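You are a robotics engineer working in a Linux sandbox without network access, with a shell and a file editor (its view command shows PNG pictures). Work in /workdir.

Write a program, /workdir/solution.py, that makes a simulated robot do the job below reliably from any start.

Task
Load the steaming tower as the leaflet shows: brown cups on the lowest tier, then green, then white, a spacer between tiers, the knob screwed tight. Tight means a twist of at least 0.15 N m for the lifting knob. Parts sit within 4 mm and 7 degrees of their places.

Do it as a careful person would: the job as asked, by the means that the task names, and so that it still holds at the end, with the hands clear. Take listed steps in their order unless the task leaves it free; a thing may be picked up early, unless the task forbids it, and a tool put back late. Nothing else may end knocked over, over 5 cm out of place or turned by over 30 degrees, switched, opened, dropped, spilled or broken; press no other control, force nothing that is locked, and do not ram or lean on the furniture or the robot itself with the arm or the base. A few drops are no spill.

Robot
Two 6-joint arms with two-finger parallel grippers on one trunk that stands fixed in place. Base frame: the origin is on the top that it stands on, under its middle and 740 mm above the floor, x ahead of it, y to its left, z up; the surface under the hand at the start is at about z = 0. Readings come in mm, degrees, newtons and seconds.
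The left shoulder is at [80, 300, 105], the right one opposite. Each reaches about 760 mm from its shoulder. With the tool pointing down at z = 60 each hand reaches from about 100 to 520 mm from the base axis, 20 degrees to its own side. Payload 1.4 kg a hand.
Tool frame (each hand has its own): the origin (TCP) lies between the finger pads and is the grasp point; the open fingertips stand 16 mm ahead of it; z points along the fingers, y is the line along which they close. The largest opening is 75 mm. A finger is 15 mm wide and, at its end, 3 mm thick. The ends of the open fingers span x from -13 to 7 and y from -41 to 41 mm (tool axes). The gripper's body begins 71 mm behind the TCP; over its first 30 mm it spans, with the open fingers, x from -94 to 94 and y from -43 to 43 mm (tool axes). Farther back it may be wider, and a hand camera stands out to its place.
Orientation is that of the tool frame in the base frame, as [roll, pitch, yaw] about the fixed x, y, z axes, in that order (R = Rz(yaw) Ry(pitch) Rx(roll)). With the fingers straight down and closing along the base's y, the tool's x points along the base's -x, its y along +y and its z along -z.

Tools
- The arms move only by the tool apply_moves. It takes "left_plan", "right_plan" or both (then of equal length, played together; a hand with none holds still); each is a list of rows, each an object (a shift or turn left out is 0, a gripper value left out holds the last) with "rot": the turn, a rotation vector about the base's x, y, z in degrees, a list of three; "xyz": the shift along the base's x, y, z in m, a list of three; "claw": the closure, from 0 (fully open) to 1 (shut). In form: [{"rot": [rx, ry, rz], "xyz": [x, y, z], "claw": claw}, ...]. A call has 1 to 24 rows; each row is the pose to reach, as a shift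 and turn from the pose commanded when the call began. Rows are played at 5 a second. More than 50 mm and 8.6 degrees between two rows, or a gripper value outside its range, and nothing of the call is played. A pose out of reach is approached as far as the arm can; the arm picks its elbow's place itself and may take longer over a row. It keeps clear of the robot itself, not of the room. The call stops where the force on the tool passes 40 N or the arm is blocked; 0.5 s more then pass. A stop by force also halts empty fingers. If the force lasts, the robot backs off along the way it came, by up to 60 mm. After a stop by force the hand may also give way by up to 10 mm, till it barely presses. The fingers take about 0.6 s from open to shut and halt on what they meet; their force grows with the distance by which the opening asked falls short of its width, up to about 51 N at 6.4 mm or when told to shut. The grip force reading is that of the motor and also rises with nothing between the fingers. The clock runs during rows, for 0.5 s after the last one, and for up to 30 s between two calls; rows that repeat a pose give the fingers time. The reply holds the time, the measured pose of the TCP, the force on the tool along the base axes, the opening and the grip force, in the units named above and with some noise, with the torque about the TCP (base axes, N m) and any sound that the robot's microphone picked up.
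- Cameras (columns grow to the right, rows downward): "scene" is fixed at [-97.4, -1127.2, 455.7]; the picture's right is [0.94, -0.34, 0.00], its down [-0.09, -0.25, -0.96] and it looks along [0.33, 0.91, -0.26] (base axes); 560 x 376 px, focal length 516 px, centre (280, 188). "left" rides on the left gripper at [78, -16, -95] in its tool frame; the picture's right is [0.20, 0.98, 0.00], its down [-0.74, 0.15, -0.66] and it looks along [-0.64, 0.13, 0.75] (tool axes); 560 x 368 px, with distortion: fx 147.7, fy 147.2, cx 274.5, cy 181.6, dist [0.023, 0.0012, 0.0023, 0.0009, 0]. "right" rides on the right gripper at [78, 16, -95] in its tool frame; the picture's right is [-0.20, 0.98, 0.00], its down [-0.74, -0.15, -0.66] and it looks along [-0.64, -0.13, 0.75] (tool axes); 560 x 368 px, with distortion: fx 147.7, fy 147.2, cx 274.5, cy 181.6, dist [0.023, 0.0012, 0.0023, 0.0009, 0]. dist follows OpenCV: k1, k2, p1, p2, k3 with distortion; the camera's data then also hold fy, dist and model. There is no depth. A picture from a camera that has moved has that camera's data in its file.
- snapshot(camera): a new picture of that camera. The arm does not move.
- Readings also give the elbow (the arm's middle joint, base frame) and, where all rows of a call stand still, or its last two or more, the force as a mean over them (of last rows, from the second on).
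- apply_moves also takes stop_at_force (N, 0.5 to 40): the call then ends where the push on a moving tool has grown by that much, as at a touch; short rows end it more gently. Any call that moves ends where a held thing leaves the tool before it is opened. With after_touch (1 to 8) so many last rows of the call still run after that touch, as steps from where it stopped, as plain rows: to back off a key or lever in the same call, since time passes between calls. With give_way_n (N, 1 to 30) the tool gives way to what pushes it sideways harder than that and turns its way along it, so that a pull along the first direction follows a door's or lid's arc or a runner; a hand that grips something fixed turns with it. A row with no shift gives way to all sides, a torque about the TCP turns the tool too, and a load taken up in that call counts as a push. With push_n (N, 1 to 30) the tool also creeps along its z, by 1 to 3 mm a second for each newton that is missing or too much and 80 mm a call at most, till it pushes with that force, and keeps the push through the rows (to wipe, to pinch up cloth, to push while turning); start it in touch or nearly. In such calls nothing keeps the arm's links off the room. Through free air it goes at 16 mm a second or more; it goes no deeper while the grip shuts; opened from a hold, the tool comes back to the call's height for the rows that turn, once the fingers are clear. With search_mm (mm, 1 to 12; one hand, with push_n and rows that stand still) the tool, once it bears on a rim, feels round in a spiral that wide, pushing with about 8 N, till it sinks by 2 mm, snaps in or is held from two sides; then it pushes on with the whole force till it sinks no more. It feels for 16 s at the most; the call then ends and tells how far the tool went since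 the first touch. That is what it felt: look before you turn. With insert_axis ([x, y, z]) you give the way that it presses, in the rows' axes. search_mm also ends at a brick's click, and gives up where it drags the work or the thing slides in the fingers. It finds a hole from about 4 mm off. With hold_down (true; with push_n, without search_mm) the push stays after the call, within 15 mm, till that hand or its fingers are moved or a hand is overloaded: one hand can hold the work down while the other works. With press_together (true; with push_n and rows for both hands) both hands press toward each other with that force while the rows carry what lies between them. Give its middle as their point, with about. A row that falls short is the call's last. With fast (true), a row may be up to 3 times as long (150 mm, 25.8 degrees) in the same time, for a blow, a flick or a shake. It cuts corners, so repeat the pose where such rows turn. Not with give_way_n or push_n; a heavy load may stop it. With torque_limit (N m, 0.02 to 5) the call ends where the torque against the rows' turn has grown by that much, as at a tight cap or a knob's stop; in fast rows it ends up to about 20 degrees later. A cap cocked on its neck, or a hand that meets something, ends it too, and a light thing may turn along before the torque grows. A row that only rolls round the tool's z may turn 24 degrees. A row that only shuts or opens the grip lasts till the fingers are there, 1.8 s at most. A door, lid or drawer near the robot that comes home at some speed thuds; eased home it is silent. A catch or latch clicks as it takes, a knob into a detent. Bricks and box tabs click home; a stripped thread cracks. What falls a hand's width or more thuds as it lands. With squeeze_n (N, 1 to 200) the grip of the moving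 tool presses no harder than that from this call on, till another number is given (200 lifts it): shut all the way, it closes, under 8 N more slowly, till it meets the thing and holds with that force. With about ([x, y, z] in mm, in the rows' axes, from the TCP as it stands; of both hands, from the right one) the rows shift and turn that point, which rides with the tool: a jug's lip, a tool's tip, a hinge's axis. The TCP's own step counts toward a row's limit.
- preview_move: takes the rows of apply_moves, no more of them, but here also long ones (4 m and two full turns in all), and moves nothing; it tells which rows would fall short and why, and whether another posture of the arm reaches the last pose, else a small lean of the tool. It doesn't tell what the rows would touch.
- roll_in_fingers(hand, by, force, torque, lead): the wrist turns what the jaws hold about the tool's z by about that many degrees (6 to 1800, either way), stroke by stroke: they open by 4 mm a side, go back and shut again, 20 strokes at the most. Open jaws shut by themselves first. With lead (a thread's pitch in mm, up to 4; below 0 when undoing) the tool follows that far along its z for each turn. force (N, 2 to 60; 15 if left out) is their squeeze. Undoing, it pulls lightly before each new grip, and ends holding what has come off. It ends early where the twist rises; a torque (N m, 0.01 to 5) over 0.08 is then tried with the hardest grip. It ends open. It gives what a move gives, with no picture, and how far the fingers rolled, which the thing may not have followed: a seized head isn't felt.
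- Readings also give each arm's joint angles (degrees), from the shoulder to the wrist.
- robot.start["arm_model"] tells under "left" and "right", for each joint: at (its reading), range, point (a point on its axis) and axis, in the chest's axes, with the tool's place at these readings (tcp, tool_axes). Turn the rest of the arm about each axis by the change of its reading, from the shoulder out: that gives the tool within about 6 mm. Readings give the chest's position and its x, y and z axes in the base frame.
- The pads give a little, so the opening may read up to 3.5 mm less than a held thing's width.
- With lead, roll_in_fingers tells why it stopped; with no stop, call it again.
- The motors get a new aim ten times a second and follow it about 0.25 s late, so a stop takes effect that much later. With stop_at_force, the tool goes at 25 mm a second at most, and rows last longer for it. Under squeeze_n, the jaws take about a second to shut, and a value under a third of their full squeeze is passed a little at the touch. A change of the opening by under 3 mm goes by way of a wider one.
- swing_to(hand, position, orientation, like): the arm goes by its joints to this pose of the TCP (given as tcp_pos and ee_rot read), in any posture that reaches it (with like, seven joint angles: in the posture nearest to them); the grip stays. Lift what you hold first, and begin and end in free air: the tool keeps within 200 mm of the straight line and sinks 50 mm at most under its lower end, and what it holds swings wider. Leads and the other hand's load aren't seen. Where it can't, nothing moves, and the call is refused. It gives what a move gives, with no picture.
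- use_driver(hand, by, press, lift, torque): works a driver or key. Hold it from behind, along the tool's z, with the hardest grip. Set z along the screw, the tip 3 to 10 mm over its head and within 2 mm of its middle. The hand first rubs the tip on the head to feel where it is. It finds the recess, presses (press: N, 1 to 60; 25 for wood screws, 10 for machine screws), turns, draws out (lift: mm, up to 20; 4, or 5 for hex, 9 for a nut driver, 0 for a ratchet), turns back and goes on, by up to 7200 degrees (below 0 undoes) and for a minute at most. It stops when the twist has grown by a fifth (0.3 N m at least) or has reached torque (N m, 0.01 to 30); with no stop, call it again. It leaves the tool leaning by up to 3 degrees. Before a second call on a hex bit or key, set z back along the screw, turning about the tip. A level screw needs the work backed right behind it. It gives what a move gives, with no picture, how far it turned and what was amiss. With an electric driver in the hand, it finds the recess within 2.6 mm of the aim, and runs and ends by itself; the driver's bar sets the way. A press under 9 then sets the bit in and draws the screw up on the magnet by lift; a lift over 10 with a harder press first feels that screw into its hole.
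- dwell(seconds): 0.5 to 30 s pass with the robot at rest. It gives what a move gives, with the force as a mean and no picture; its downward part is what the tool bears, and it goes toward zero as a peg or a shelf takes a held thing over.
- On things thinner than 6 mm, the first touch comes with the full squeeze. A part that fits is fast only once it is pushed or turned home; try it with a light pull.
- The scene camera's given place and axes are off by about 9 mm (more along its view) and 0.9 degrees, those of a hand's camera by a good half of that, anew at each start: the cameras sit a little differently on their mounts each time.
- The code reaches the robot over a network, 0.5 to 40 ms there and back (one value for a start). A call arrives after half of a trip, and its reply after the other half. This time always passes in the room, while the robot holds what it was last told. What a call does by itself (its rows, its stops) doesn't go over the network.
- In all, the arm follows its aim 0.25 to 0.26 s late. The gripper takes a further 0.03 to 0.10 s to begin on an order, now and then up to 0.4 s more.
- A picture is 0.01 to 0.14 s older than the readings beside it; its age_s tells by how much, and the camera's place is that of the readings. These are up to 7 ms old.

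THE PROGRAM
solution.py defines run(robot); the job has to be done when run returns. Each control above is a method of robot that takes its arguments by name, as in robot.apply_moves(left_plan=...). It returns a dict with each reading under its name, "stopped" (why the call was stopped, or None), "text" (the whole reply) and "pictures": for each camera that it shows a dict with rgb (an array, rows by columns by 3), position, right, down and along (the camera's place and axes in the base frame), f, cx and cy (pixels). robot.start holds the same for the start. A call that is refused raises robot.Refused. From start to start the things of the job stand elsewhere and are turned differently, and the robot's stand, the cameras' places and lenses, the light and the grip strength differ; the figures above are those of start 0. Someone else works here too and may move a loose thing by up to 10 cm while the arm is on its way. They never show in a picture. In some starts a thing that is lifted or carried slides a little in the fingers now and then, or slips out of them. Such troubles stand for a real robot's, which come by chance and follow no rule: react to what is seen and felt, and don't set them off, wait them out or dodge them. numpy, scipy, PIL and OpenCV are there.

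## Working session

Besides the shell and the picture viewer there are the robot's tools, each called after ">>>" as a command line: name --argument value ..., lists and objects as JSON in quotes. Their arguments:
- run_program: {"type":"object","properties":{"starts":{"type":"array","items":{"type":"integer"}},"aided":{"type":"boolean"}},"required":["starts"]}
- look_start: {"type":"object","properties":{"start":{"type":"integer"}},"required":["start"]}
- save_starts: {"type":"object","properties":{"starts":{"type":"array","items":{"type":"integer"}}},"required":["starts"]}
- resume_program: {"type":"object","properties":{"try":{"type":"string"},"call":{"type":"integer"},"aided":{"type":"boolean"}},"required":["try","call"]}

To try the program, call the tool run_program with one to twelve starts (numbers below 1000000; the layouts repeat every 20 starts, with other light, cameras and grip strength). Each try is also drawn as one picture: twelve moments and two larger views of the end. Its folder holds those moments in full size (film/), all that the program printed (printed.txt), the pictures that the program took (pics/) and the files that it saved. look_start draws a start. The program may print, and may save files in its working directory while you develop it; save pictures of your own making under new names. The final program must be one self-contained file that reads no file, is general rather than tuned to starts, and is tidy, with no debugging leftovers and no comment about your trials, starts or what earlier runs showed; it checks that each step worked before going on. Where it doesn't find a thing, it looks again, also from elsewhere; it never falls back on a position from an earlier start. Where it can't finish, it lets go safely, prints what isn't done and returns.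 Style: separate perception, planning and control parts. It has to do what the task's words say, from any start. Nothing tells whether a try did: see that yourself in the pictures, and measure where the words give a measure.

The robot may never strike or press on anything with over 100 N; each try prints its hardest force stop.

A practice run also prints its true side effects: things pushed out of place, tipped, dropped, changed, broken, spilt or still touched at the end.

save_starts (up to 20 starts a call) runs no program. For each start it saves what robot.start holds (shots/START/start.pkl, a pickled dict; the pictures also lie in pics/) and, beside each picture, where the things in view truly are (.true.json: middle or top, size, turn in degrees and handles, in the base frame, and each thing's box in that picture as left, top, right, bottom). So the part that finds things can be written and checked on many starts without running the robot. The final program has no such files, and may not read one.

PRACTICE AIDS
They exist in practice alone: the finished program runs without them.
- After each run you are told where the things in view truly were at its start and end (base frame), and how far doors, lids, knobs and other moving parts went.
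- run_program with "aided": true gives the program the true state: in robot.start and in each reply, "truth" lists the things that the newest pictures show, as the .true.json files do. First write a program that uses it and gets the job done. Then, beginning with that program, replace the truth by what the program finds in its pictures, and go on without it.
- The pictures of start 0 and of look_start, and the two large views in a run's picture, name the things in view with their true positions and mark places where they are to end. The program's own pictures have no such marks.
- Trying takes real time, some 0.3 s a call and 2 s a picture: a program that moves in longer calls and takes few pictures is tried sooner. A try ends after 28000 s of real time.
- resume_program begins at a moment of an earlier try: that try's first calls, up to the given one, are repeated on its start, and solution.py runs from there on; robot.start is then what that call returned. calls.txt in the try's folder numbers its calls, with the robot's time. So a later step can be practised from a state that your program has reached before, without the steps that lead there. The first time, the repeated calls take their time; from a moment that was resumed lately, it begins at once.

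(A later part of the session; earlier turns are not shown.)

```bash
cd /workdir; cat src/30_calib.py
```

```text
# ======================================================================================
# Perception: calibration and the map of the table
# ======================================================================================


@dataclass(eq=False)
class Shot:
    """A picture with the arm's readings; its sightings are kept in the camera's frame."""
    hand: str
    rgb: np.ndarray
    joints: np.ndarray
    lag: np.ndarray
    opening: float
    sightings: list = field(default_factory=list)


def adjoint(pose):
    """Takes a twist from the frame that a pose describes to the frame that it is given in."""
    turned = pose[:3, :3]
    return np.block([[turned, np.cross(pose[:3, 3], turned.T).T], [np.zeros((3, 3)), turned]])


def group(kinds, places, quality, radius):
    """For each sighting, the best sighting of its kind nearby."""
    leaders, leader_of = [], np.zeros(len(kinds), int)
    for k in np.argsort(quality)[::-1]:
        near = [j for j in leaders if kinds[j] == kinds[k] and norm(places[j] - places[k]) < radius]
        leader_of[k] = min(near, key=lambda j: norm(places[j] - places[k]), default=k)
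        leaders += [] if near else [k]
    return leader_of


SHOT_SPREAD = np.array([0.5, 0.5, 0.5, 0.15 * DEG, 0.15 * DEG, 0.15 * DEG])


def bundle(models, shots, radius, settled):
    """Fits both arm models so that all sightings agree on level parts that stand on the table.

    Sightings within the radius count as one part. Until the models have settled, each arm
    keeps its own parts, and a disc may be a tier or the base."""
    seen = [(n, sighting) for n, shot in enumerate(shots) for sighting in shot.sightings]
    joints, lags = (np.array([getattr(shot, name) for shot in shots]) for name in ("joints", "lag"))
    arm_of = [list(models).index(shot.hand) for shot in shots]

    def cameras(nudge=0.0):
        return np.array([m.camera(joints, lags, nudge) for m in models.values()])[arm_of, range(len(shots))]

    poses = cameras()[[n for n, _ in seen]] @ np.array([s.pose for _, s in seen])
    is_disc = np.array([s.kind in DISCS for _, s in seen])
    kinds = [(s.kind, settled or arm_of[n]) for n, s in seen]
    nearness = [-norm(s.pose[:3, 3]) for _, s in seen]
    leaders, part_of = np.unique(group(kinds, poses[:, :2, 3], nearness, radius), return_inverse=True)
    parts = np.array([[*poses[k, :3, 3], yaw_of(poses[k])] for k in leaders])
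    between = (FACE["tier"] + FACE["base"]) / 2
    disc_height = np.where(parts[:, 2] > between, FACE["base"], FACE["tier"]) if settled else between
    heights = np.where(is_disc[leaders], disc_height, FACE[CUPS[0]])
    firmness = np.where(is_disc[leaders] & (not settled), 8.0, np.where(is_disc[leaders], 0.2, 0.6)) ** -2.0

    count = len(ArmModel.SPREAD)
    first_shot = count * len(models)
    first_part = first_shot + 6 * len(shots)
    wobble = np.zeros((len(shots), 6))
    for tolerance in (400, 100, 30, 15):
        normal = np.diag(np.r_[np.zeros(first_shot), np.tile(SHOT_SPREAD ** -2.0, len(shots)),
                               np.outer(firmness, [0, 0, 1, 0]).ravel() + 1e-6])
        slope = np.r_[np.zeros(first_shot), (wobble / SHOT_SPREAD ** 2).ravel(),
                      np.outer(firmness * (parts[:, 2] - heights), [0, 0, 1, 0]).ravel()]
        for k, model in enumerate(models.values()):
            own = np.s_[k * count:(k + 1) * count]
            normal[own, own] = model.certainty
            slope[own] = model.certainty @ (model.errors - model.expected)
        camera = cameras()
        effect = np.stack([gap(camera, cameras(1e-5 * unit)) / 1e-5 for unit in np.eye(count)], axis=-1)
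        for (n, sighting), p in zip(seen, part_of):
            pose = camera[n] @ twist(wobble[n]) @ sighting.pose
            spin = wrap(parts[p, 3] - yaw_of(pose), QUARTER) * (sighting.kind in DISCS)
            miss = gap(upright(parts[p], parts[p, 2], yaw_of(pose) + spin), pose)
            by_camera = adjoint(inverse(sighting.pose))
            by_part = np.zeros((6, 4))
            by_part[:3, :3], by_part[5, 3] = -pose[:3, :3].T, -(sighting.kind in DISCS)
            jacobian = np.c_[by_camera @ effect[n], by_camera, by_part]
            weight = sighting.information / (1 + miss @ sighting.information @ miss / tolerance)
            columns = np.r_[count * arm_of[n] + np.arange(count), first_shot + 6 * n + np.arange(6),
                            first_part + 4 * p + np.arange(4)]
            normal[np.ix_(columns, columns)] += jacobian.T @ weight @ jacobian
            slope[columns] += jacobian.T @ weight @ miss
        step = -np.linalg.solve(normal, slope)
        for model, change in zip(models.values(), step[:first_shot].reshape(-1, count)):
            model.errors += change
        wobble += step[first_shot:first_part].reshape(-1, 6)
        parts += step[first_part:].reshape(-1, 4)


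# Straight stretches of the fingers' outline as the left camera sees it, for shut jaws.
FINGER_EDGES = np.array([
    [[7.8, -22.7, -52.3], [8.0, -9.9, -22.9]], [[8.0, -9.9, -22.9], [2.2, -1.1, 14.4]],
    [[-3.7, 0.0, 12.2], [-16.4, 0.0, -1.2]], [[-16.4, 0.0, -1.2], [-46.1, -2.1, -33.4]],
    [[8.1, 11.4, -29.9], [6.7, 22.5, -52.4]], [[2.6, 1.3, 14.3], [8.1, 11.4, -29.9]],
    [[-18.4, 0.0, 0.3], [-5.1, 0.1, 15.4]], [[-44.8, 1.8, -29.0], [-18.4, 0.0, 0.3]]])


def fit_mount(model, lens, shots):
    """Finds how the camera sits on the hand from the open fingers' outline in its pictures."""
    grey = np.mean([shot.rgb.mean(2) for shot in shots], axis=0)
    ends = FINGER_EDGES + np.outer(np.repeat([-1, 1], 4), [0, shots[0].opening / 2, 0])[:, None]
    share = np.linspace(0.1, 0.9, 9)[:, None, None]
    points = (ends[:, 0] * (1 - share) + ends[:, 1] * share) * [1, -SIDE[model.hand], 1]
    spread, errors = model.SPREAD[-6:], model.errors[-6:].copy()

    def pixels(errors):
        return lens.pixels(carry(inverse(MOUNT[model.hand] @ twist(errors)), points))

    for reach in (8, 4, 2):
        guess = pixels(errors)
        along = guess[-1] - guess[0]
        outward = along[:, ::-1] * [-1, 1] * SIDE[model.hand] / norm(along)[:, None]
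        steps = np.arange(-reach, reach, 0.1)
        lines = guess + steps[:, None, None, None] * outward
        levels = ndimage.map_coordinates(grey, [lines[..., 1], lines[..., 0]])
        rise = ndimage.gaussian_filter1d(levels, 6, axis=0, order=1, mode="nearest")
        edge = guess + steps[(rise / (levels + 60)).argmax(0)][..., None] * outward
        fit = least_squares(lambda e: np.r_[((pixels(e) - edge) * outward).sum(2).ravel() / 0.5,
                                            (e - model.errors[-6:]) / spread],
                            errors, loss="cauchy", x_scale=spread)
        errors = fit.x
    model.expected[-6:] = model.errors[-6:] = errors
    model.certainty[-6:, -6:] += inverse(inverse(fit.jac.T @ fit.jac) + np.diag((0.1 * spread) ** 2))


def calibrate(models, shots):
    for radius, settled in ((0, False), (30, False), (40, True), (15, True)):
        bundle(models, shots, radius, settled)


class Room:
    """What stands fixed on and round the table: all space that no look at bare table went through."""

    CELL, CORNER, SHAPE = 8.0, np.array([-120.0, -880.0, 4.0]), (112, 221, 44)

    def __init__(self):
        self.unknown = np.ones(self.SHAPE, bool)
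        self.cells = np.moveaxis(np.indices(self.SHAPE, np.float32), 0, -1) * self.CELL + self.CORNER
        self.distance = None

    def carve(self, view, parts):
        """Clears the space between the camera and the table or a known part."""
        clear = bare(cv2.blur(view.image, (3, 3))).astype(np.uint8)
        for part in parts:
            view.paint(clear, part.pose, part.corners(5))
        clear = cv2.morphologyEx(clear, cv2.MORPH_OPEN, np.ones((5, 5))) * (view.image[..., 3] > 0)
        cells, eye = self.cells[self.unknown], view.camera[:3, 3]
        column, row = view.pixels(np.eye(4), cells).T
        passed = ndimage.map_coordinates(clear, [row, column], order=0) > 0
        self.unknown[self.unknown] = ~(passed & (eye[2] - cells[:, 2] > 0.35 * norm(cells - eye)))

    def finish(self):
        """Things stand on the table, so a column is empty above its lowest clear cell; what
        could not be seen from behind is taken to lean back as a leaflet does."""
        solid = np.logical_and.accumulate(self.unknown, axis=2)
        ceiling = 30 + 2.5 * self.CELL * ndimage.distance_transform_edt(solid[..., 0])
        solid &= self.cells[..., 2] < ceiling[..., None]
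        self.distance = (ndimage.distance_transform_edt(~solid) - 0.5) * self.CELL

    def clearance(self, points):
        index = np.moveaxis((points - self.CORNER) / self.CELL, -1, 0)
        return ndimage.map_coordinates(self.distance, index, order=1, mode="nearest")


@dataclass(eq=False)
class Part:
    kind: str
    pose: np.ndarray
    votes: int = 1
    seen_from: float = np.inf

    def cylinders(self):
        """Its solid shape as (radius, top) over the face."""
        return {"tier": ((82, 0), (HUB_RADIUS, HUB_TOP)),
                "base": ((82, 0), (HUB_RADIUS, COLLAR_TOP), (6.5, POST_TOP), (3, STUD_TOP)),
                }.get(self.kind, ((RADIUS[self.kind], 0),))

    def corners(self, margin=0.0, depth=None):
        """Corners of convex pieces that enclose it, down to its foot or to a depth under its face."""
        bottom = -(depth or FACE[self.kind])
        return [np.vstack([(radius + margin) * compass(16) + [0, 0, z] for z in (bottom, top)])
                for radius, top in self.cylinders()]


class Tower:
    """The base, and what has been put on it, with poses in the base disc's frame."""

    def __init__(self, pose):
        self.pose = pose
        self.stack = []

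    def parts(self):
        return [Part("base", self.pose)] + [Part(part.kind, self.pose @ part.pose) for part in self.stack]

    def deck(self):
        """The height of the uppermost disc's face."""
        return max([part.pose[2, 3] for part in self.stack if part.kind == "tier"], default=0.0)

    def column(self):
        """The height up to which the post is filled."""
        return max([part.pose[2, 3] + part.cylinders()[-1][1] for part in self.stack
                    if part.kind in ("spacer", "tier")], default=COLLAR_TOP)

    def seats(self, kind):
        """Where the next part of a kind may go."""
        if kind not in CUPS:
            return [shift(z=self.column() + FACE[kind])]
        seats = [shift(*hole) @ shift(z=self.deck() + SEATED_RIM) for hole in HOLES]
        return [seat for seat in seats if all(norm(gap(seat, part.pose)[:3]) > 20 for part in self.stack)]

    def fit_deck(self, view, pose, reaches, slack):
        view = view.copy()
        for part in self.stack:
            if part.kind != "tier" and part.pose[2, 3] > self.deck():
                view.hide(pose @ part.pose, part.corners(-1, depth=10 if part.kind in CUPS else None), 0)
        deck = fit_disc(view, "tier", pose @ shift(z=self.deck()), reaches, slack)
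        return deck if deck and deck.share >= 0.35 else None

    def search(self, view):
        """Rough poses of the tower near its last one, by the pattern of the uppermost vents."""
        step, half = 1.0, 215
        rgb, seen = view.sample(self.pose @ shift(z=self.deck()), grid(half, step))
        spots = hollowness(np.log(brightness(rgb) + 0.06), 1.6 / step)[0] * ndimage.minimum_filter(seen, 7)
        spots = ndimage.gaussian_filter(ndimage.maximum_filter(np.clip(spots / 0.04, 0.2, 1), 3), 1)
        edge, best = 75, []
        for yaw in np.arange(-45, 45, 1.5) * DEG:
            corners = (carry(turn(Z, yaw), VENTS)[:, :2] + edge).round().astype(int)
            size = 2 * (half - edge) + 1
            score = sum(spots[y:y + size, x:x + size] for x, y in corners)
            row, column = np.unravel_index(score.argmax(), score.shape)
            best.append((score.max(), (column + edge - half, row + edge - half), yaw))
        return [self.pose @ upright(xy, yaw=yaw) for _, xy, yaw in sorted(best)[:-4:-1]]

    def track(self, view, widely=True):
        """Updates the tower's pose from a view; tells whether it was found."""
        slack = (40, 40, 0.5, 0, 0, 0.2)
        deck = self.fit_deck(view, self.pose, (4, 2, 1.5), slack)
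        if not deck and widely:
            fits = [self.fit_deck(view, pose, (3, 1.5), slack) for pose in self.search(view)]
            deck = max(filter(None, fits), key=lambda fit: fit.share, default=None)
        if deck:
            self.pose = upright(deck.pose[:2, 3], FACE["base"], yaw_of(deck.pose))
        return deck is not None


def find_landmarks(view):
    """Cups and discs in the camera's frame, found without trusting the camera's pose."""
    centre = carry(view.camera, np.array([0, 0, 120.0]))
    found = find_cups(view, upright(centre, FACE[CUPS[0]]), 380) + find_discs(view, upright(centre, 11), 420)
    return [Sighting(s.kind, inverse(view.camera) @ s.pose, s.information, s.share) for s in found]


def fit_standing(view, kind, pose):
    """The exact pose of a part that stands upright near a pose, or None."""
    fit = fit_disc(view, kind, pose, slack=LEVEL) if kind in DISCS else fit_round(view, kind, pose, LEVEL, (3, 2))
    return fit.pose if fit and fit.share > 0.35 else None


def fit_held(view, kind, pose):
    """The exact pose of a held part near a pose, or None. Small parts show no tilt."""
    if kind in DISCS:
        fit = fit_disc(view, kind, pose)
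    else:
        fit = fit_round(view, kind, pose, (3, 3, 1, 0.03, 0.03, 0) if kind in CUPS else LEVEL, (3, 2, 1.5))
    return fit.pose if fit and fit.share > 0.35 else None


def find_parts(view, kinds, centre, half):
    """Sightings of parts that stand on the table round a place."""
    found = []
    if set(kinds) & set(CUPS):
        found += find_cups(view, upright(centre, FACE[CUPS[0]]), half)
    if "spacer" in kinds:
        found += find_spacers(view, upright(centre, FACE["spacer"]), half)
    if "knob" in kinds:
        found += find_knobs(view, upright(centre, FACE["knob"]), half)
    if set(kinds) & set(DISCS):
        for disc in find_discs(view, upright(centre, 11), half + 80, scales=(1.0,)):
            disc.kind = min(DISCS, key=lambda kind: abs(FACE[kind] - disc.pose[2, 3]))
            found.append(disc)
    eye, parts = view.camera[:3, 3], []
    for sighting in found:
        ray = sighting.pose[:3, 3] - eye
        stretch = (FACE[sighting.kind] - eye[2]) / ray[2]
        if sighting.kind in kinds and abs(stretch - 1) < 0.07 and -ray[2] > 0.35 * norm(ray):
            yaw = yaw_of(sighting.pose) if sighting.kind in DISCS else 0.0
            parts.append(Part(sighting.kind, upright(eye + stretch * ray, FACE[sighting.kind], yaw),
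                              seen_from=norm(ray) ** 2 / -ray[2]))
    return parts


class World:
    """The loose parts that have been seen on the table, the tower and the room."""

    COUNT = {**dict.fromkeys(CUPS, 4), "spacer": 2, "tier": 2, "knob": 1, "base": 1}

    def __init__(self):
        self.candidates = []
        self.tower = None
        self.room = Room()

    def missing(self, kind):
        """How many of a kind are not yet on the tower."""
        return self.COUNT[kind] - sum(part.kind == kind for part in (self.tower.parts() if self.tower else []))

    def loose(self, kind):
        ranked = sorted((part for part in self.candidates if part.kind == kind), key=lambda part: -part.votes)
        return ranked[:self.missing(kind)]

    def parts(self):
        return [part for kind in self.COUNT for part in self.loose(kind)] + self.tower.parts()

    def forget(self, part):
        self.candidates = [other for other in self.candidates if other is not part]

    def update(self, view):
        """Notes the parts in a view, and forgets those whose place is bare. Gives the parts seen."""
        if self.tower:
            self.tower.track(view, widely=norm(view.eye(self.tower.pose)[:2]) < 250)
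            view = view.copy()
            for part in self.tower.parts():
                view.hide(part.pose, part.corners())
        centre = carry(view.camera, np.array([0, 0, 120.0]))
        seen = []
        for new in find_parts(view, [kind for kind in self.COUNT if self.missing(kind)], centre, 330):
            near = [part for part in self.candidates if part.kind == new.kind
                    and norm(part.pose[:2, 3] - new.pose[:2, 3]) < max(RADIUS[part.kind], 14)]
            part = max(near, key=lambda part: part.votes, default=new)
            self.candidates = [other for other in self.candidates if other not in near] + [part]
            part.votes += bool(near)
            if new.seen_from < 1.3 * part.seen_from or norm(part.pose[:2, 3] - new.pose[:2, 3]) > new.seen_from / 80:
                part.pose, part.seen_from = new.pose, new.seen_from
            seen.append(part)
        for part in self.candidates:
            ring = {"spacer": 9, "knob": 9, "tier": 22, "base": 22}.get(part.kind, 10)
            rgb, visible = view.sample(part.pose, np.array([ring * compass(16), ring / 2 * compass(16)]))
            if part not in seen and (bare(rgb) & visible).mean() > 0.9 and norm(view.eye(part.pose)) < 380:
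                self.forget(part)
        return seen
```

```bash
cd /workdir; cat src/40_plan.py
```

```text
# ======================================================================================
# Planning
# ======================================================================================


@dataclass(frozen=True)
class Grip:
    height: float       # of the pinch, over the part's face
    depth: float        # of the pinch, ahead of the TCP
    width: float
    opening: float
    squeeze: float      # N


GRIPS = {**dict.fromkeys(CUPS, Grip(-2.5, 8.0, 52.0, 70.0, 25.0)),
         "spacer": Grip(-5.0, 9.0, 20.5, 42.0, 30.0),
         "tier": Grip(HUB_TOP - 5, 10.0, 24.0, 44.0, 200.0),
         "knob": Grip(-9.0, 8.0, 28.5, 48.0, 30.0)}
PINCH_X = -1.0
TILTS = np.arange(-25, 41, 5) * DEG
YAWS = np.arange(48) * np.pi / 24
HOVER = 40.0
JOINT_MARGIN = 1.5 * DEG
# The mast and each arm's first link, as cylinders (x, y, radius, top).
ROBOT_CYLINDERS = [(0, 0, 50, 900)] + [(*shoulder(hand)[:2], 45, 140) for hand in SIDE]


def raised(pose, by):
    return shift(z=by) @ pose


def pinch(kind, tilt):
    """A part's pose in the tool frame when it is pinched with the hand tilted about the jaws' line."""
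    grip = GRIPS[kind]
    return shift(PINCH_X, 0, grip.depth) @ turn(Y, tilt - np.pi) @ shift(z=-grip.height)


def stance_of(hand, pose):
    """A tool pose as bearing, distance and height from the arm's foot, then roll, tilt and bank."""
    out = pose[:2, 3] - shoulder(hand)[:2]
    bearing = np.arctan2(out[1], out[0])
    angles = Rotation.from_matrix((turn(Z, -bearing) @ pose @ turn(Y, np.pi))[:3, :3]).as_euler("ZYX")
    return np.r_[bearing, norm(out), pose[2, 3], angles * [1, -1, 1]]


def pose_of(hand, stances):
    bearing, distance, height, roll, tilt, bank = np.moveaxis(np.asarray(stances, float), -1, 0)
    poses = turn(Z, bearing + roll) @ turn(Y, -tilt) @ turn(X, bank) @ turn(Y, np.pi)
    poses[..., :3, 3] = np.stack([distance * np.cos(bearing), distance * np.sin(bearing), height], axis=-1)
    return shift(*shoulder(hand)[:2]) @ poses


def reach(model, poses, most_lean=0.0):
    """Joint angles for a list of poses, each leaning outward as little as it must; NaN if none do."""
    leans = np.arange(0, most_lean + 1e-6, 0.5 * DEG)[:, None]
    out = poses[:, :2, 3] - shoulder(model.hand)[:2]
    bearing = turn(Z, np.arctan2(out[:, 1], out[:, 0]))
    options = bearing @ turn(Y, -leans) @ inverse(bearing) @ poses
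    options[..., :3, 3] = poses[:, :3, 3]
    joints = model.joints(options)
    fits = within_limits(joints, JOINT_MARGIN)
    return np.where(fits.any(0)[:, None], joints[fits.argmax(0), range(len(poses))], np.nan)


def surface(pieces, pitch=9.0):
    """Points spread over the faces of convex pieces."""
    points = []
    for corners in pieces:
        for a, b, c in corners[ConvexHull(corners).simplices]:
            count = int(max(norm(b - a), norm(c - a)) / pitch * 2) + 1
            points += [a + (i * (b - a) + j * (c - a)) / count for i in range(count + 1) for j in range(count + 1 - i)]
    points = np.vstack([*pieces, points])
    return points[np.unique((points / pitch).round(), axis=0, return_index=True)[1]]


@functools.cache
def hand_surface(hand, opening):
    return surface(hand_pieces(hand, opening))


def load_surface(load):
    """Points on the underside and rim of a held part, in the tool frame."""
    radius, foot = RADIUS[load.kind], -FACE[load.kind]
    under = grid(radius, 7).reshape(-1, 3)
    under = under[norm(under) < (0.6 * radius if load.kind in CUPS else radius)] + [0, 0, foot]
    return carry(load.pose, np.vstack([under, radius * compass(48) + [0, 0, foot / 2]]))


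class Space:
    """The obstacles at one moment."""

    def __init__(self, world, without=()):
        self.room, self.post = world.room, carry(world.tower.pose, np.array([0, 0, STUD_TOP]))
        self.cylinders = np.array(ROBOT_CYLINDERS + [
            (*part.pose[:2, 3], radius, part.pose[2, 3] + top)
            for part in world.parts() if part not in without for radius, top in part.cylinders()], np.float32)

    def distance(self, points, ease=0.0):
        """From points to the nearest obstacle; the table and the discs count as lower by ease."""
        x, y, z = np.moveaxis(points, -1, 0).astype(np.float32)
        nearest = np.minimum(self.room.clearance(points), z + ease)
        for cx, cy, radius, top in self.cylinders:
            if max(x.min() - cx, cx - x.max(), y.min() - cy, cy - y.max()) < radius + 30 and z.min() < top + 30:
                above = z - top + (ease if radius == RADIUS["tier"] else 0)
                nearest = np.minimum(nearest, np.maximum(np.sqrt((x - cx) ** 2 + (y - cy) ** 2) - radius, above))
        return nearest

    def spare(self, model, joints, opening, load=None):
        """For each posture, the room left round hand and load beyond the least that they need."""
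        local = hand_surface(model.hand, 4 * round(opening / 4))
        need, ease = 2 + 0.035 * norm(local), np.maximum(16 - 0.4 * norm(local - [0, 0, 16]), 0)
        if load:
            local = np.vstack([local, load_surface(load)])
            need, ease = (np.pad(a, (0, len(local) - len(a)), constant_values=v) for a, v in ((need, 2), (ease, 0)))
        spare, valid = np.full(len(joints), -np.inf), np.isfinite(joints).all(1)
        if valid.any():
            tools = model.tool(joints[valid])
            points = local @ tools[:, :3, :3].transpose(0, 2, 1) + tools[:, None, :3, 3]
            spare[valid] = np.minimum((self.distance(points, ease) - need).min(1),
                                      self.distance(forearm(model.hand, joints[valid])).min(1) - 45)
        return spare

    def crowding(self, model, joints, load=None):
        """How deep hand and load are in the zone where the post may be if the tower has been moved."""
        local = np.vstack(hand_pieces(model.hand, 60) + ([load_surface(load)] if load else []))
        tools = model.tool(joints)
        points = local @ tools[:, :3, :3].transpose(0, 2, 1) + tools[:, None, :3, 3] - self.post
        return np.maximum(np.minimum(110 - norm(points[..., :2]), 6 - points[..., 2]).max(1), 0)


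def forearm(hand, joints):
    """Points along the forearm and wrist."""
    q = joints.T
    elbow = (shift(*shoulder(hand)) @ turn(Z, q[0]) @ shift(SHOULDER_OFFSET) @ turn(Y, q[1])
             @ shift(*UPPER_ARM) @ turn(Y, q[2]))
    frames = [elbow @ shift(FOREARM[0], 0, z) for z in np.linspace(40, FOREARM[2], 6)]
    frames += [frames[-1] @ turn(Y, q[3]) @ shift(x, 0, WRIST[2]) for x in (0, -45)]
    return np.stack([frame[:, :3, 3] for frame in frames], axis=1)


def trace(model, stances, most_lean):
    """Joint angles in small steps along a line of stances."""
    line = [stances[:1]]
    for a, b in zip(stances, stances[1:]):
        length = max(abs(b - a) * [max(a[1], b[1]), 1, 1, 100, 100, 100])
        line.append(np.linspace(a, b, int(length / 10) + 2)[1:])
    return reach(model, pose_of(model.hand, np.vstack(line)), most_lean)


def most_lean(load):
    return (12 if load and load.kind in CUPS else 25 if load else 40) * DEG


def plan_route(space, model, start, goal, opening, load=None, wary=True):
    """A clear way between two tool poses, as joint angles; a wary one keeps wide of the post."""
    first, last = stance_of(model.hand, start), stance_of(model.hand, goal)

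    def routes():
        yield [first, last]
        for inward, height in itertools.product((600, 400, 320, 240, 170), (0, 100, 135, 170, 200)):
            height = max(height, first[2], last[2])
            ends = [np.r_[end[:2], max(end[2], min(height, 720 - 1.2 * end[1])), end[3:]] for end in (first, last)]
            inner = [np.r_[end[0], np.clip(end[1], 170, inward), height, end[3:]] for end in (first, last)]
            yield [first, ends[0], *inner, ends[1], last]
            yield [first, *inner, last]

    best, least = None, np.inf
    for route in routes():
        joints = trace(model, np.array(route), most_lean(load))
        if np.isnan(joints[1:]).any():
            continue
        joints = joints[1:]
        cost = len(joints) + wary * space.crowding(model, joints, load).sum() / 10
        if cost < least:
            spare = space.spare(model, joints, opening, load)
            steps = np.arange(len(joints))
            wanted = np.minimum(np.minimum(spare[0] + 2 * steps, spare[-1] + 2 * steps[::-1]), 18)
            cost += 3 * np.maximum(wanted - spare, 0).sum()
            if cost < least and (spare > np.minimum(wanted - 3, 5)).all():
                best, least = joints, cost
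    return best


def plan_viewpoint(space, model, view, tower, tried, opening, load):
    """A pose near the first one tried from where the camera sees the tower past hand and load."""
    poses = np.array([shift(*way) @ tried[0] for far in (70, 130, 170, 210) for way in far * compass(16)])
    poses[:, 2, 3] = max(tried[0][2, 3], 165)
    joints = reach(model, poses, most_lean(load))
    view, best, least = copy.copy(view), tried[0], np.inf
    for k in np.flatnonzero(space.spare(model, joints, opening, load) > 2):
        view.camera = model.camera(joints[k])
        vents = view.sample(tower.pose @ shift(z=tower.deck()), VENTS[None])[1].sum()
        apart = [norm((poses[k] - pose)[:2, 3]) for pose in tried]
        cost = apart[0] + norm(view.eye(tower.pose)[:2]) - 25 * min(vents, 16)
        if min(apart) > 60 and cost < least:
            best, least = poses[k], cost
    return best


def approach_costs(space, model, tools, rise, opening):
    """How awkward it is to come straight down to each tool pose from so far above; inf if impossible."""
    shape, tools = tools.shape[:-2], tools.reshape(-1, 4, 4)
    joints = np.array([reach(model, raised(tools, by), lean) for by, lean in rise])
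    joints[:, np.isnan(joints).any(axis=(0, 2))] = np.nan
    spare = np.full(len(tools), np.inf)
    for level in joints:
        alive = spare > 0
        spare[alive] = np.minimum(spare[alive], space.spare(model, level[alive], opening))
    margin = np.minimum(joints[0] - JOINT_LOW, JOINT_HIGH - joints[0]).min(1)
    cost = (np.maximum(12 - spare, 0) ** 2 / 12 + np.maximum(6 - margin / DEG, 0) + abs(joints[0, :, 5])
            + np.maximum(45 - joints[0, :, 2] / DEG, 0) / 4)
    return np.where(spare > 0, cost, np.inf).reshape(shape)


TABLE_RISE = ((0, 0), (HOVER, 8 * DEG))


def release_height(kind, seat, hold):
    """How far over its seat a part must be let go, because the post would meet the gripper's body."""
    if kind in CUPS or kind == "knob":
        return 0.0
    headroom = (hold[2, 3] + 61) / abs(hold[2, 2]) - 3 * abs(hold[0, 2]) - 7
    return max(STUD_TOP - headroom - seat[2, 3], 0.0)


def entry_height(kind, seat):
    """How far over its seat a part hangs clear of the tower."""
    return 32.0 if kind in CUPS else STUD_TOP + FACE[kind] + 5 - seat[2, 3]


def tower_rise(kind, seat, hold):
    lowest, entry = release_height(kind, seat, hold), entry_height(kind, seat)
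    return (lowest, 0), ((lowest + entry) / 2, 2 * DEG), (entry, (8 if kind in CUPS else 2) * DEG)


def tools_at(pose, holds):
    """The tool poses, for each yaw, that have a part at a pose."""
    return pose @ turn(Z, YAWS) @ inverse(holds)[..., None, :, :]


@dataclass
class Transfer:
    cost: float = np.inf
    hand: str = None
    part: Part = None
    hold: np.ndarray = None     # the part's pose in the tool frame
    seat: np.ndarray = None     # on the tower, in its frame
    spot: np.ndarray = None     # on the table, where it cannot go there in one move


class Planner:
    """Chooses the part, hand, grasp and seat for the next part of a kind."""

    def __init__(self, world, models, kind):
        self.world, self.models, self.kind = world, models, kind
        self.holds = pinch(kind, TILTS)
        self.tilt_cost = (TILTS / (12 * DEG) - 0.7) ** 2

    def table_costs(self, hand, pose, without):
        return approach_costs(Space(self.world, without), self.models[hand], tools_at(pose, self.holds),
                              TABLE_RISE, GRIPS[self.kind].opening)

    def seat_costs(self, hand, seat, without):
        space, pose = Space(self.world, without), self.world.tower.pose @ seat
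        return np.array([approach_costs(space, self.models[hand], tools_at(pose, hold),
                                        tower_rise(self.kind, seat, hold), GRIPS[self.kind].width + 12)
                         for hold in self.holds])

    def best_ending(self, costs):
        """The least cost of putting down each grasp; a tier fits in four turns, the others in any."""
        ways = 4 if self.kind == "tier" else len(YAWS)
        return np.tile(costs.reshape(len(TILTS), ways, -1).min(1), ways)

    def transfer(self, hand, part, costs, **target):
        costs = costs + self.tilt_cost[:, None]
        tilt, yaw = np.unravel_index(costs.argmin(), costs.shape)
        return Transfer(costs[tilt, yaw], hand, part, self.holds[tilt] @ turn(Z, -YAWS[yaw]), **target)

    def choose(self):
        """The next transfer, leaving seats for the other parts that they too can reach."""
        parts, seats = self.world.loose(self.kind), self.world.tower.seats(self.kind)
        picks = {(hand, part): self.table_costs(hand, part.pose, [part]) for hand in self.models for part in parts}
        ends = {(hand, k): self.best_ending(self.seat_costs(hand, seat, []))
                for hand in self.models for k, seat in enumerate(seats)}
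        direct = {(part, k): min((self.transfer(hand, part, picks[hand, part] + ends[hand, k], seat=seat)
                                  for hand in self.models), key=lambda move: move.cost)
                  for part in parts for k, seat in enumerate(seats)}
        order = min(itertools.permutations(range(len(seats)), len(parts)), default=[0] * len(parts),
                    key=lambda order: sum(min(direct[pair].cost, 40) for pair in zip(parts, order)))
        best = min((direct[pair] for pair in zip(parts, order)), key=lambda move: move.cost, default=Transfer())
        for part, k in zip(parts, order):
            if best.cost > 22:
                best = min(best, self.relay(part, k, picks, ends), key=lambda move: move.cost)
        return best

    def spots(self, part, hand):
        """Free places on the table, those first that suit both hands."""
        space = Space(self.world, [part])
        points = grid(400, 20).reshape(-1, 3) + [300, 0, 1]
        room = np.minimum(space.room.clearance(points),
                          (norm(points[:, None, :2] - space.cylinders[:, :2]) - space.cylinders[:, 2]).min(1))
        room -= RADIUS[self.kind]
        out = {name: norm((points - shoulder(name))[:, :2]) for name in self.models}
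        cost = sum(abs(far - 300) * (1 + (name == hand)) for name, far in out.items()) - 4 * np.minimum(room, 50)
        chosen = []
        for k in np.argsort(cost):
            if len(chosen) < 8 and room[k] > 12 and all(norm(points[k] - other) > 70 for other in chosen):
                chosen.append(points[k])
        return [upright(point, FACE[self.kind]) for point in chosen]

    def relay(self, part, seat, picks, ends):
        """A transfer to a place on the table from where a second one reaches the seat."""
        best = Transfer()
        for spot in self.spots(part, min(self.models, key=lambda hand: picks[hand, part].min())):
            there = {hand: self.table_costs(hand, spot, [part]) for hand in self.models}
            for step in range(0, len(YAWS) // 4, 2) if self.kind == "tier" else [0]:
                turned = {hand: np.roll(costs, -step, axis=1) for hand, costs in there.items()}
                onward = min(self.transfer(hand, part, turned[hand] + ends[hand, seat]).cost for hand in self.models)
                for hand in self.models:
                    costs = picks[hand, part] + self.best_ending(turned[hand]) + onward + 12
                    move = self.transfer(hand, part, costs, spot=spot @ turn(Z, YAWS[step]))
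                    best = min(best, move, key=lambda move: move.cost)
        return best


def plan_setting(space, model, load, poses, rise):
    """Of the poses where a held part may go, and its turns there, the easiest; None if none is in reach."""
    yaws = YAWS[::len(YAWS) // 4] if load.kind == "tier" else YAWS
    goals = np.array(poses)[:, None] @ turn(Z, yaws)
    costs = approach_costs(space, model, goals @ inverse(load.pose), rise, GRIPS[load.kind].width + 12)
    costs += 8 * (np.arange(len(poses)) > 0)[:, None]
    k, yaw = np.unravel_index(costs.argmin(), costs.shape)
    return (k, yaws[yaw]) if np.isfinite(costs[k, yaw]) else None
```

```bash
cd /workdir; cat src/50_control.py src/60_job.py; cat dev/wrap.py dev/devsol.py dev/build.py dev/ed.py
```

```text
# ======================================================================================
# Control
# ======================================================================================


class Hitch(Exception):
    """A step did not work out; it can be tried again after a new look."""


class Arm:
    """Moves one arm along joint paths, leading each joint by what friction holds it back."""

    TRAIL = np.array([0.35, 0.95, 1.05, 0.8, 0.55, 0.75]) * DEG
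    FULL_OPENING, ROWS, ROW_SHIFT, ROW_TURN = 75.0, 24, 48.0, 8.4 * DEG

    def __init__(self, robot, hand):
        self.robot, self.hand = robot, hand
        self.read(robot.start)
        self.aim = self.joints.copy()
        self.aim_known = False
        self.model = ArmModel(hand, self.joints)
        self.load = None        # the held part, with its pose in the tool frame

    def read(self, reply):
        pose = shift(*reply[f"{self.hand}_tcp_pos"])
        pose[:3, :3] = Rotation.from_euler("xyz", reply[f"{self.hand}_ee_rot"], degrees=True).as_matrix()
        self.joints = backward(self.hand, pose)
        self.opening = reply[f"{self.hand}_width"]
        self.reply = reply

    @property
    def tool(self):
        return self.model.tool(self.joints, self.joints - self.aim)

    def swing(self, aim):
        """Goes to joint angles through free air, which also makes the commanded pose known."""
        pose = forward(self.hand, aim)
        angles = Rotation.from_matrix(pose[:3, :3]).as_euler("xyz", degrees=True)
        self.read(self.robot.swing_to(hand=self.hand, position=pose[:3, 3].tolist(), orientation=angles.tolist()))
        self.aim, self.aim_known = aim.copy(), not self.reply["stopped"]

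    def play(self, aims, opening=None, **options):
        start, poses = forward(self.hand, self.aim), forward(self.hand, np.array(aims))
        spins = Rotation.from_matrix(poses[:, :3, :3] @ start[:3, :3].T).as_rotvec(degrees=True)
        rows = [{"xyz": ((pose - start)[:3, 3] / 1000).tolist(), "rot": spin.tolist()}
                for pose, spin in zip(poses, spins)]
        if opening is not None:
            for row, width in zip(rows, np.broadcast_to(opening, len(rows))):
                row["claw"] = float(np.clip(1 - width / self.FULL_OPENING, 0, 1))
        self.read(self.robot.apply_moves(**{f"{self.hand}_plan": rows}, **options))
        self.aim = np.array(aims[-1])
        if self.reply["stopped"] or "out of reach" in self.reply["text"]:
            self.aim, self.aim_known = self.joints.copy(), False
            raise Hitch(self.reply["stopped"] or "a pose was out of reach")

    def leads(self, joints):
        """How far the command must be ahead of each step of a path."""
        lead = self.aim - self.joints
        kept = np.clip(abs(lead), 0.8 * self.TRAIL, 3 * self.TRAIL)
        leads = []
        for k, step in enumerate(np.diff(joints, axis=0, prepend=[self.joints])):
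            fresh = min(abs(joints[k] - self.joints).max() / (60 * DEG), 1)
            same_way = kept + fresh * (self.TRAIL - kept)
            ahead = self.aim > self.joints
            lead = np.clip(lead + 12 * step, -np.where(ahead, self.TRAIL, same_way),
                           np.where(ahead, same_way, self.TRAIL))
            leads.append(lead)
        return np.array(leads)

    def follow(self, path, pace=1.0):
        """Moves along a joint path, easing in and out, and comes to rest."""
        path = np.vstack([self.joints, path])
        if np.isnan(path).any():
            raise Hitch("a pose is out of reach")
        poses = forward(self.hand, path)
        along = np.r_[0, np.cumsum(self.strides(poses) + 1e-9)]
        for count in range(int(1.3 * along[-1] / pace) + 1, self.ROWS - 1):
            speed = np.minimum(np.minimum(np.arange(count) + 1, np.arange(count)[::-1] + 0.4), 3)
            stops = along[-1] * np.cumsum(speed) / speed.sum()
            joints = np.array([np.interp(stops, along, angles) for angles in path.T]).T
            aims = np.clip(joints + self.leads(joints), JOINT_LOW, JOINT_HIGH)
            if self.strides(forward(self.hand, np.vstack([self.aim, aims]))).max() < 1:
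                return self.play([*aims, aims[-1], aims[-1]])
        middle = np.array([np.interp(along[-1] / 2, along, angles) for angles in path.T])
        self.follow([*path[1:][along[1:] < along[-1] / 2], middle], pace)
        self.follow(path[along > along[-1] / 2], pace)

    def strides(self, poses):
        """The steps between poses, in rows of the greatest length."""
        steps = gap(poses[:-1], poses[1:])
        return np.maximum(norm(steps[:, :3]) / self.ROW_SHIFT, norm(steps[:, 3:]) / self.ROW_TURN)

    def posture(self, pose, point, lean):
        """Joint angles that bring a point of the tool frame to where it is at a pose.

        Wrist joints that are nearly right are left alone, as they only move in jerks."""
        joints = reach(self.model, pose[None], lean)[0]
        if np.isnan(joints).any():
            raise Hitch("a pose is out of reach")
        joints[3:] = np.where(abs(joints - self.joints) < 0.5 * DEG, self.joints, joints)[3:]
        for _ in range(2):
            lag = -self.leads(joints[None])[0]
            places = (self.model.tool(joints + 1e-4 * np.eye(4, 6, -1), lag) @ np.r_[point, 1])[:, :3]
            joints[:3] += np.linalg.solve((places[1:] - places[0]).T / 1e-4, carry(pose, point) - places[0])
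        return joints

    def glide(self, pose, pace=0.25, lean=3 * DEG):
        """Moves straight to a tool pose; gives how far the held part or the TCP ends from its place."""
        point = self.load.pose[:3, 3] if self.load else np.zeros(3)
        step = gap(self.tool, pose)
        shares = np.linspace(0, 1, int(norm(step[:3]) / 8) + 2)[1:]
        path = reach(self.model, np.array([self.tool @ twist(share * step) for share in shares]), 40 * DEG)
        self.follow([*path[:-1], self.posture(pose, point, lean)], pace)
        return carry(self.tool, point) - carry(pose, point)

    def settle(self, pose, within, tries=4, lean=3 * DEG):
        """Glides to a pose and corrects until the miss is small."""
        for _ in range(tries):
            miss = self.glide(pose, lean=lean)
            if norm(miss * [1, 1, 0.6]) < within and abs(yaw_of(self.tool @ inverse(pose))) < 2 * within * DEG:
                break
        return miss

    def rise(self, by):
        self.glide(raised(self.tool, by), pace=0.3, lean=most_lean(self.load))

    def open(self, opening):
        """Opens the jaws gently, or sets their width."""
        self.load = None
        if abs(opening - self.opening) > 3:
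            self.play([self.aim] * 2, opening)

    def close(self, squeeze):
        self.play([self.aim] * 3, 0.0, squeeze_n=squeeze)

    def shoot(self):
        picture = self.robot.snapshot(camera=self.hand)["pictures"][self.hand]
        return Shot(self.hand, picture["rgb"], self.joints, self.joints - self.aim, self.opening)


# ======================================================================================
# The job
# ======================================================================================

LEAFLET = ([CUPS[0]] * 4 + ["spacer", "tier"] + [CUPS[1]] * 4 + ["spacer", "tier"] + [CUPS[2]] * 4 + ["knob"])

# Looks over the table: bearing (toward the other arm), distance and roll of the hand.
SURVEY = ((-60, 260, -75), (-25, 260, -75), (10, 260, -75), (45, 260, -75), (60, 370, 0), (30, 370, 0),
          (0, 370, 0), (-30, 370, 0), (-10, 280, 75), (25, 280, 75), (60, 280, 75), (40, 215, 0), (-5, 215, 0))
PARK = (-50, 215, 0)
SURVEY_HEIGHT = 185.0


def lookout(hand, bearing, distance, roll):
    return pose_of(hand, [bearing * DEG * SIDE[hand], distance, SURVEY_HEIGHT, roll * DEG * SIDE[hand], 0, 0])


class Job:
    def __init__(self, robot):
        self.arms = {hand: Arm(robot, hand) for hand in SIDE}
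        self.models = {hand: arm.model for hand, arm in self.arms.items()}
        self.lenses = {hand: Lens(robot.start["pictures"][hand]) for hand in SIDE}
        self.tables = {}
        self.world = World()
        self.active = None

    # ---- Looking

    def view(self, shot):
        model = self.models[shot.hand]
        view = View(shot.rgb, self.lenses[shot.hand], self.tables[shot.hand], model.camera(shot.joints, shot.lag))
        view.hide(model.tool(shot.joints, shot.lag), hand_pieces(shot.hand, shot.opening)[:-2])
        return view

    def look(self, arm):
        return self.view(arm.shoot())

    def survey(self):
        """Looks over the table with both hands, calibrates the arms and maps the parts and the room."""
        shots = []
        for hand, arm in self.arms.items():
            arm.swing(reach(arm.model, raised(arm.tool, SURVEY_HEIGHT - arm.tool[2, 3])[None], 40 * DEG)[0])
        for hand, arm in self.arms.items():
            for stance in (*SURVEY, PARK):
                arm.follow(reach(arm.model, lookout(hand, *stance)[None], 40 * DEG))
                shots.append(arm.shoot())
            self.tables[hand] = np.median([table_colour(shot.rgb) for shot in shots if shot.hand == hand], axis=0)
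        for first_pass in (True, False):
            for shot in shots:
                shot.sightings = find_landmarks(self.view(shot))
            calibrate(self.models, shots)
            for hand in self.arms if first_pass else ():
                fit_mount(self.models[hand], self.lenses[hand], [shot for shot in shots if shot.hand == hand])
        views = [self.view(shot) for shot in shots]
        for view in views:
            self.world.update(view)
        self.world.tower = Tower(self.world.loose("base")[0].pose)
        for view in views:
            self.world.room.carve(view, self.world.parts())
        self.world.room.finish()

    def check_load(self, arm):
        """Measures how the held part lies in the fingers. Gives the view, with that part masked."""
        view, load = self.look(arm), arm.load
        if arm.opening < GRIPS[load.kind].width - 9:
            arm.load = None
            raise Hitch(f"the {load.kind} has left the fingers")
        pose = fit_held(view, load.kind, arm.tool @ load.pose)
        if pose is not None:
            load.pose = inverse(arm.tool) @ pose
        view.hide(arm.tool @ load.pose, load.corners())
        return view

    def find_tower(self, arm, view):
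        """Finds the tower in a view, or else from other places nearby."""
        tower, tried = self.world.tower, [arm.tool]
        while not tower.track(view):
            if len(tried) > 4:
                raise Hitch("the tower is not in view")
            tried.append(plan_viewpoint(Space(self.world), arm.model, view, tower, tried, arm.opening, arm.load))
            self.travel(arm, tried[-1])
            view = self.check_load(arm) if arm.load else self.look(arm)

    # ---- Moving

    def travel(self, arm, goal, wary=True):
        """Takes the hand through free air, after parking the other arm."""
        if self.active not in (None, arm):
            self.travel(self.active, lookout(self.active.hand, *PARK))
        self.active = arm
        if not arm.aim_known:
            arm.swing(arm.joints)
        route = plan_route(Space(self.world), arm.model, arm.tool, goal, arm.opening, arm.load, wary)
        if route is None:
            raise Hitch("no clear way was found")
        arm.follow(route, 0.8 if arm.load else 1.0)

    def overlook(self, arm, pose):
        """The lowest pose over a given one that is safe even if the tower has been moved."""
        poses = np.array([raised(pose, by) for by in range(0, 150, 10)])
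        joints = reach(arm.model, poses, most_lean(arm.load))
        valid = np.isfinite(joints).all(1)
        if not valid.any():
            raise Hitch("a pose is out of reach")
        return poses[valid][Space(self.world).crowding(arm.model, joints[valid], arm.load).argmin()]

    # ---- Picking up

    def confirm(self, arm, part):
        """Looks at a part again; it and the tower must be where the plan had them."""
        before = np.array([part.pose[:3, 3], self.world.tower.pose[:3, 3]])
        if part not in self.world.update(self.look(arm)):
            part.votes //= 3
            raise Hitch(f"the {part.kind} is not where it was")
        if norm(before - [part.pose[:3, 3], self.world.tower.pose[:3, 3]]).max() > 8:
            raise Hitch(f"the {part.kind} or the tower has moved")

    def pick(self, arm, part, hold):
        grip, yaw = GRIPS[part.kind], yaw_of(part.pose)

        def grasp():
            return part.pose @ turn(Z, yaw + wrap(yaw_of(part.pose) - yaw, QUARTER) - yaw_of(part.pose)) @ inverse(hold)

        arm.open(grip.opening)
        self.travel(arm, self.overlook(arm, raised(grasp(), HOVER)))
        self.confirm(arm, part)
        if arm.tool[2, 3] > grasp()[2, 3] + HOVER + 15:
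            self.travel(arm, raised(grasp(), HOVER), wary=False)
            self.confirm(arm, part)
        arm.settle(raised(grasp(), 16), 2.0)
        arm.settle(grasp(), 0.8)
        pose = fit_standing(self.look(arm), part.kind, grasp() @ hold)
        if pose is None or norm((pose - arm.tool @ hold)[:3, 3]) > 3.5:
            raise Hitch(f"the {part.kind} is not between the fingers")
        arm.close(grip.squeeze)
        if abs(arm.opening - grip.width + 1) > 4.5:
            raise Hitch(f"the fingers missed the {part.kind}")
        self.world.forget(part)
        arm.load = Part(part.kind, inverse(arm.tool) @ pose)
        arm.load.pose[1, 3] = 0
        arm.rise(HOVER + 5)
        self.check_load(arm)

    # ---- Putting down

    def bring(self, arm, seats):
        """Carries the held part to just over a seat. Gives that seat, turned as the part will be."""
        tower, load = self.world.tower, arm.load
        for _ in range(4):
            planned = tower.pose
            choice = plan_setting(Space(self.world), arm.model, load, [planned @ seat for seat in seats],
                                  tower_rise(load.kind, seats[0], load.pose))
            if choice is None:
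                raise Hitch("the seat is out of reach with this grasp")
            seat = seats[choice[0]] @ turn(Z, choice[1])

            def entry():
                return raised(tower.pose @ seat, entry_height(load.kind, seat)) @ inverse(load.pose)

            self.travel(arm, self.overlook(arm, raised(entry(), 8)))
            self.find_tower(arm, self.check_load(arm))
            if norm(((tower.pose - planned) @ seat)[:3, 3]) < 8:
                if norm((arm.tool - entry())[:2, 3]) > 12:
                    self.travel(arm, raised(entry(), 10), wary=False)
                arm.settle(entry(), 1.0, lean=10 * DEG)
                return seat
        raise Hitch("the tower keeps moving")

    def place(self, arm, seats):
        tower, load = self.world.tower, arm.load
        seat = self.bring(arm, seats)
        entry, lowest = entry_height(load.kind, seat), release_height(load.kind, seat, load.pose)

        def over(height):
            return raised(tower.pose @ seat, height) @ inverse(load.pose)

        tower.track(self.check_load(arm), widely=False)
        if load.kind in CUPS:
            arm.settle(over(8), 0.8)
            arm.settle(over(0.5), 0.8, tries=2)
        elif load.kind == "knob":
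            arm.settle(over(entry - 2), 0.4, tries=6)
            return self.screw(arm, over, entry)
        else:
            arm.settle(over(entry - 2), 0.4, tries=6)
            for height in (entry - 10, entry - 18, entry - 26, entry - 34):
                arm.glide(over(height))
                self.look(arm)
            arm.glide(over(lowest + 0.5))
        self.look(arm)
        arm.open(GRIPS[load.kind].width + 12)
        arm.glide(over(entry if load.kind in CUPS else entry - 10), pace=0.4, lean=15 * DEG)
        tower.stack.append(Part(load.kind, seat))
        self.world.update(self.look(arm))

    def screw(self, arm, over, entry):
        self.world.tower.stack.append(Part("knob", np.eye(4)))

    def add(self, kind):
        """Puts one more part of a kind on the tower."""
        for _ in range(3):
            move = Planner(self.world, self.models, kind).choose()
            if not np.isfinite(move.cost):
                return False
            arm = self.arms[move.hand]
            try:
                self.pick(arm, move.part, move.hold)
                self.place(arm, sorted(self.world.tower.seats(kind), key=lambda seat: abs(seat - move.seat).sum()))
                return True
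            except Hitch as hitch:
                print(f"{kind}: {hitch}")
                if arm.load:
                    return False
                arm.open(GRIPS[kind].opening)
                arm.rise(max(80 - arm.tool[2, 3], 0))
                self.world.update(self.look(arm))
        return False


def run(robot):
    job = Job(robot)
    job.survey()
    for kind in LEAFLET:
        if not job.add(kind):
            print("Not done:", kind)
            return
"""Dev only: logs calls, pictures and the program's state."""
import pickle,time,copy,functools,traceback,numpy as np,cv2,sol
from sol import *
np.set_printoptions(precision=1,suppress=True,linewidth=220)
class Proxy:
    def __init__(s,r): s.r=r; s.start=r.start; s.Refused=r.Refused; s.n=0; s.f=open('calls.pkl','wb'); s.truth=r.start.get('truth'); s.t=0; pickle.dump(('start',{},dict(r.start)),s.f)
    def __getattr__(s,name):
        def call(**kw):
            r=getattr(s.r,name)(**kw); s.n+=1; s.t=r.get('time_s',s.t)
            if name=='snapshot': s.truth=r.get('truth')
            pickle.dump((name,kw,dict(r)),s.f); s.f.flush()
            for l in r['text'].split('\n'):
                if 'sound' in l.lower() or 'heard' in l.lower(): say('SOUND',l)
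            return r
        return call
P=None;LOG=None;JOB=None
def say(*a): print('[%d %.0f]'%(P.n,P.t),*a,file=LOG,flush=True)
def v6(T): return np.r_[T[:3,3],Rotation.from_matrix(T[:3,:3]).as_rotvec(degrees=True)]
def hook(o,name,after=None,before=None):
    f=getattr(o,name,None)
    if f is None: return
    def g(*a,**k):
        b=before(*a,**k) if before else None
        try: r=f(*a,**k)
        except Hitch as e:
            if not hasattr(e,'said'): say('HITCH in',name,e); e.said=1
            raise
        if after: after(r,b,*a,**k)
        return r
    setattr(o,name,g)
def freeze(job):
    j=copy.copy(job); j.arms={h:copy.copy(a) for h,a in job.arms.items()}
    for a in j.arms.values(): a.robot=None; a.reply={k:v for k,v in a.reply.items() if k!='pictures'}
    j.active=job.active and j.arms[job.active.hand]; j.world=copy.copy(job.world); j.world.room=None; j.robot=None
    return j
def install(robot,log='log.txt'):
    global P,LOG
    P=robot if type(robot).__name__=='Replay' else Proxy(robot); LOG=open(log,'w'); looks=open('looks.pkl','wb')
    def looked(v,b,job,arm):
        tag=[f.name for f in traceback.extract_stack() if f.filename.endswith('sol.py')][2:]
        pickle.dump(dict(n=P.n,shot=arm.last_shot,tag='/'.join(tag),job=freeze(job),truth=P.truth),looks); looks.flush()
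    hook(Arm,'shoot',lambda r,b,a:setattr(a,'last_shot',r)); hook(Job,'look',looked)
    def surveyed(r,b,job):
        room=copy.copy(job.world.room); room.cells=room.unknown=None; room.distance=room.distance.astype(np.float32); pickle.dump(room,open('room.pkl','wb')); say('tower',v6(job.world.tower.pose),{k:len(job.world.loose(k)) for k in World.COUNT})
    hook(Job,'survey',surveyed)
    hook(Planner,'choose',lambda m,b,p:say('PLAN',p.kind,m.hand,'cost %.0f'%m.cost,m.part and m.part.pose[:2,3],m.hold is not None and 'tilt %d'%round(np.arcsin(-m.hold[0,2])/DEG),'seat',None if m.seat is None else m.seat[:3,3],'spot',None if m.spot is None else m.spot[:2,3]))
    hook(Arm,'glide',lambda r,b,a,pose,*x,**k:say('  glide z%.1f'%pose[2,3],'miss',r,v6(a.tool@inverse(pose))[3:],'F',np.array(a.reply.get(a.hand+'_mean force',0)),'w',a.opening))
    hook(Arm,'close',lambda r,b,a,*x:say('  closed',a.opening,a.reply[a.hand+'_grasp_force']))
    hook(Job,'check_load',lambda r,b,j,a:say('  hold',a.load.pose[:3,3],'d',(a.load.pose-b)[:3,3],v6(a.load.pose@inverse(b))[3:],'w',a.opening),lambda j,a:a.load.pose.copy())
    hook(Tower,'track',lambda r,b,t,*x,**k:say('  track',r,np.r_[(t.pose-b)[:2,3],wrap(yaw_of(t.pose)-yaw_of(b))/DEG]),lambda t,*x,**k:t.pose.copy())
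    for n in ('travel','pick','place','bring','confirm','screw','set_down'): hook(Job,n)
    return P
import sys, traceback; sys.path.insert(0,'/workdir/dev')
import wrap, sol
def run(robot):
    try: sol.run(wrap.install(robot))
    except Exception as e:
        wrap.LOG.write(traceback.format_exc()); wrap.LOG.flush(); raise SystemExit('crash: %r'%e)
import glob,sys
def text(): return ''.join(open(f).read() for f in sorted(glob.glob('/workdir/src/*.py'))).rstrip()+'\n'
if __name__=='__main__':
    open('/workdir/dev/sol.py','w').write(text())
    if len(sys.argv)>1: open('/workdir/solution.py','w').write(text())
def sub(f,*pairs):
    f='/workdir/src/'+f if not f.startswith('/') else f; s=open(f).read()
    for a,b in zip(pairs[::2],pairs[1::2]):
        assert s.count(a)==1,(s.count(a),a); s=s.replace(a,b)
    open(f,'w').write(s)
def cut(f,a,b,new=''):
    f='/workdir/src/'+f if not f.startswith('/') else f; s=open(f).read(); i=s.index(a); j=s.index(b,i+1) if b else len(s)
    open(f,'w').write(s[:i]+new+s[j:])
```

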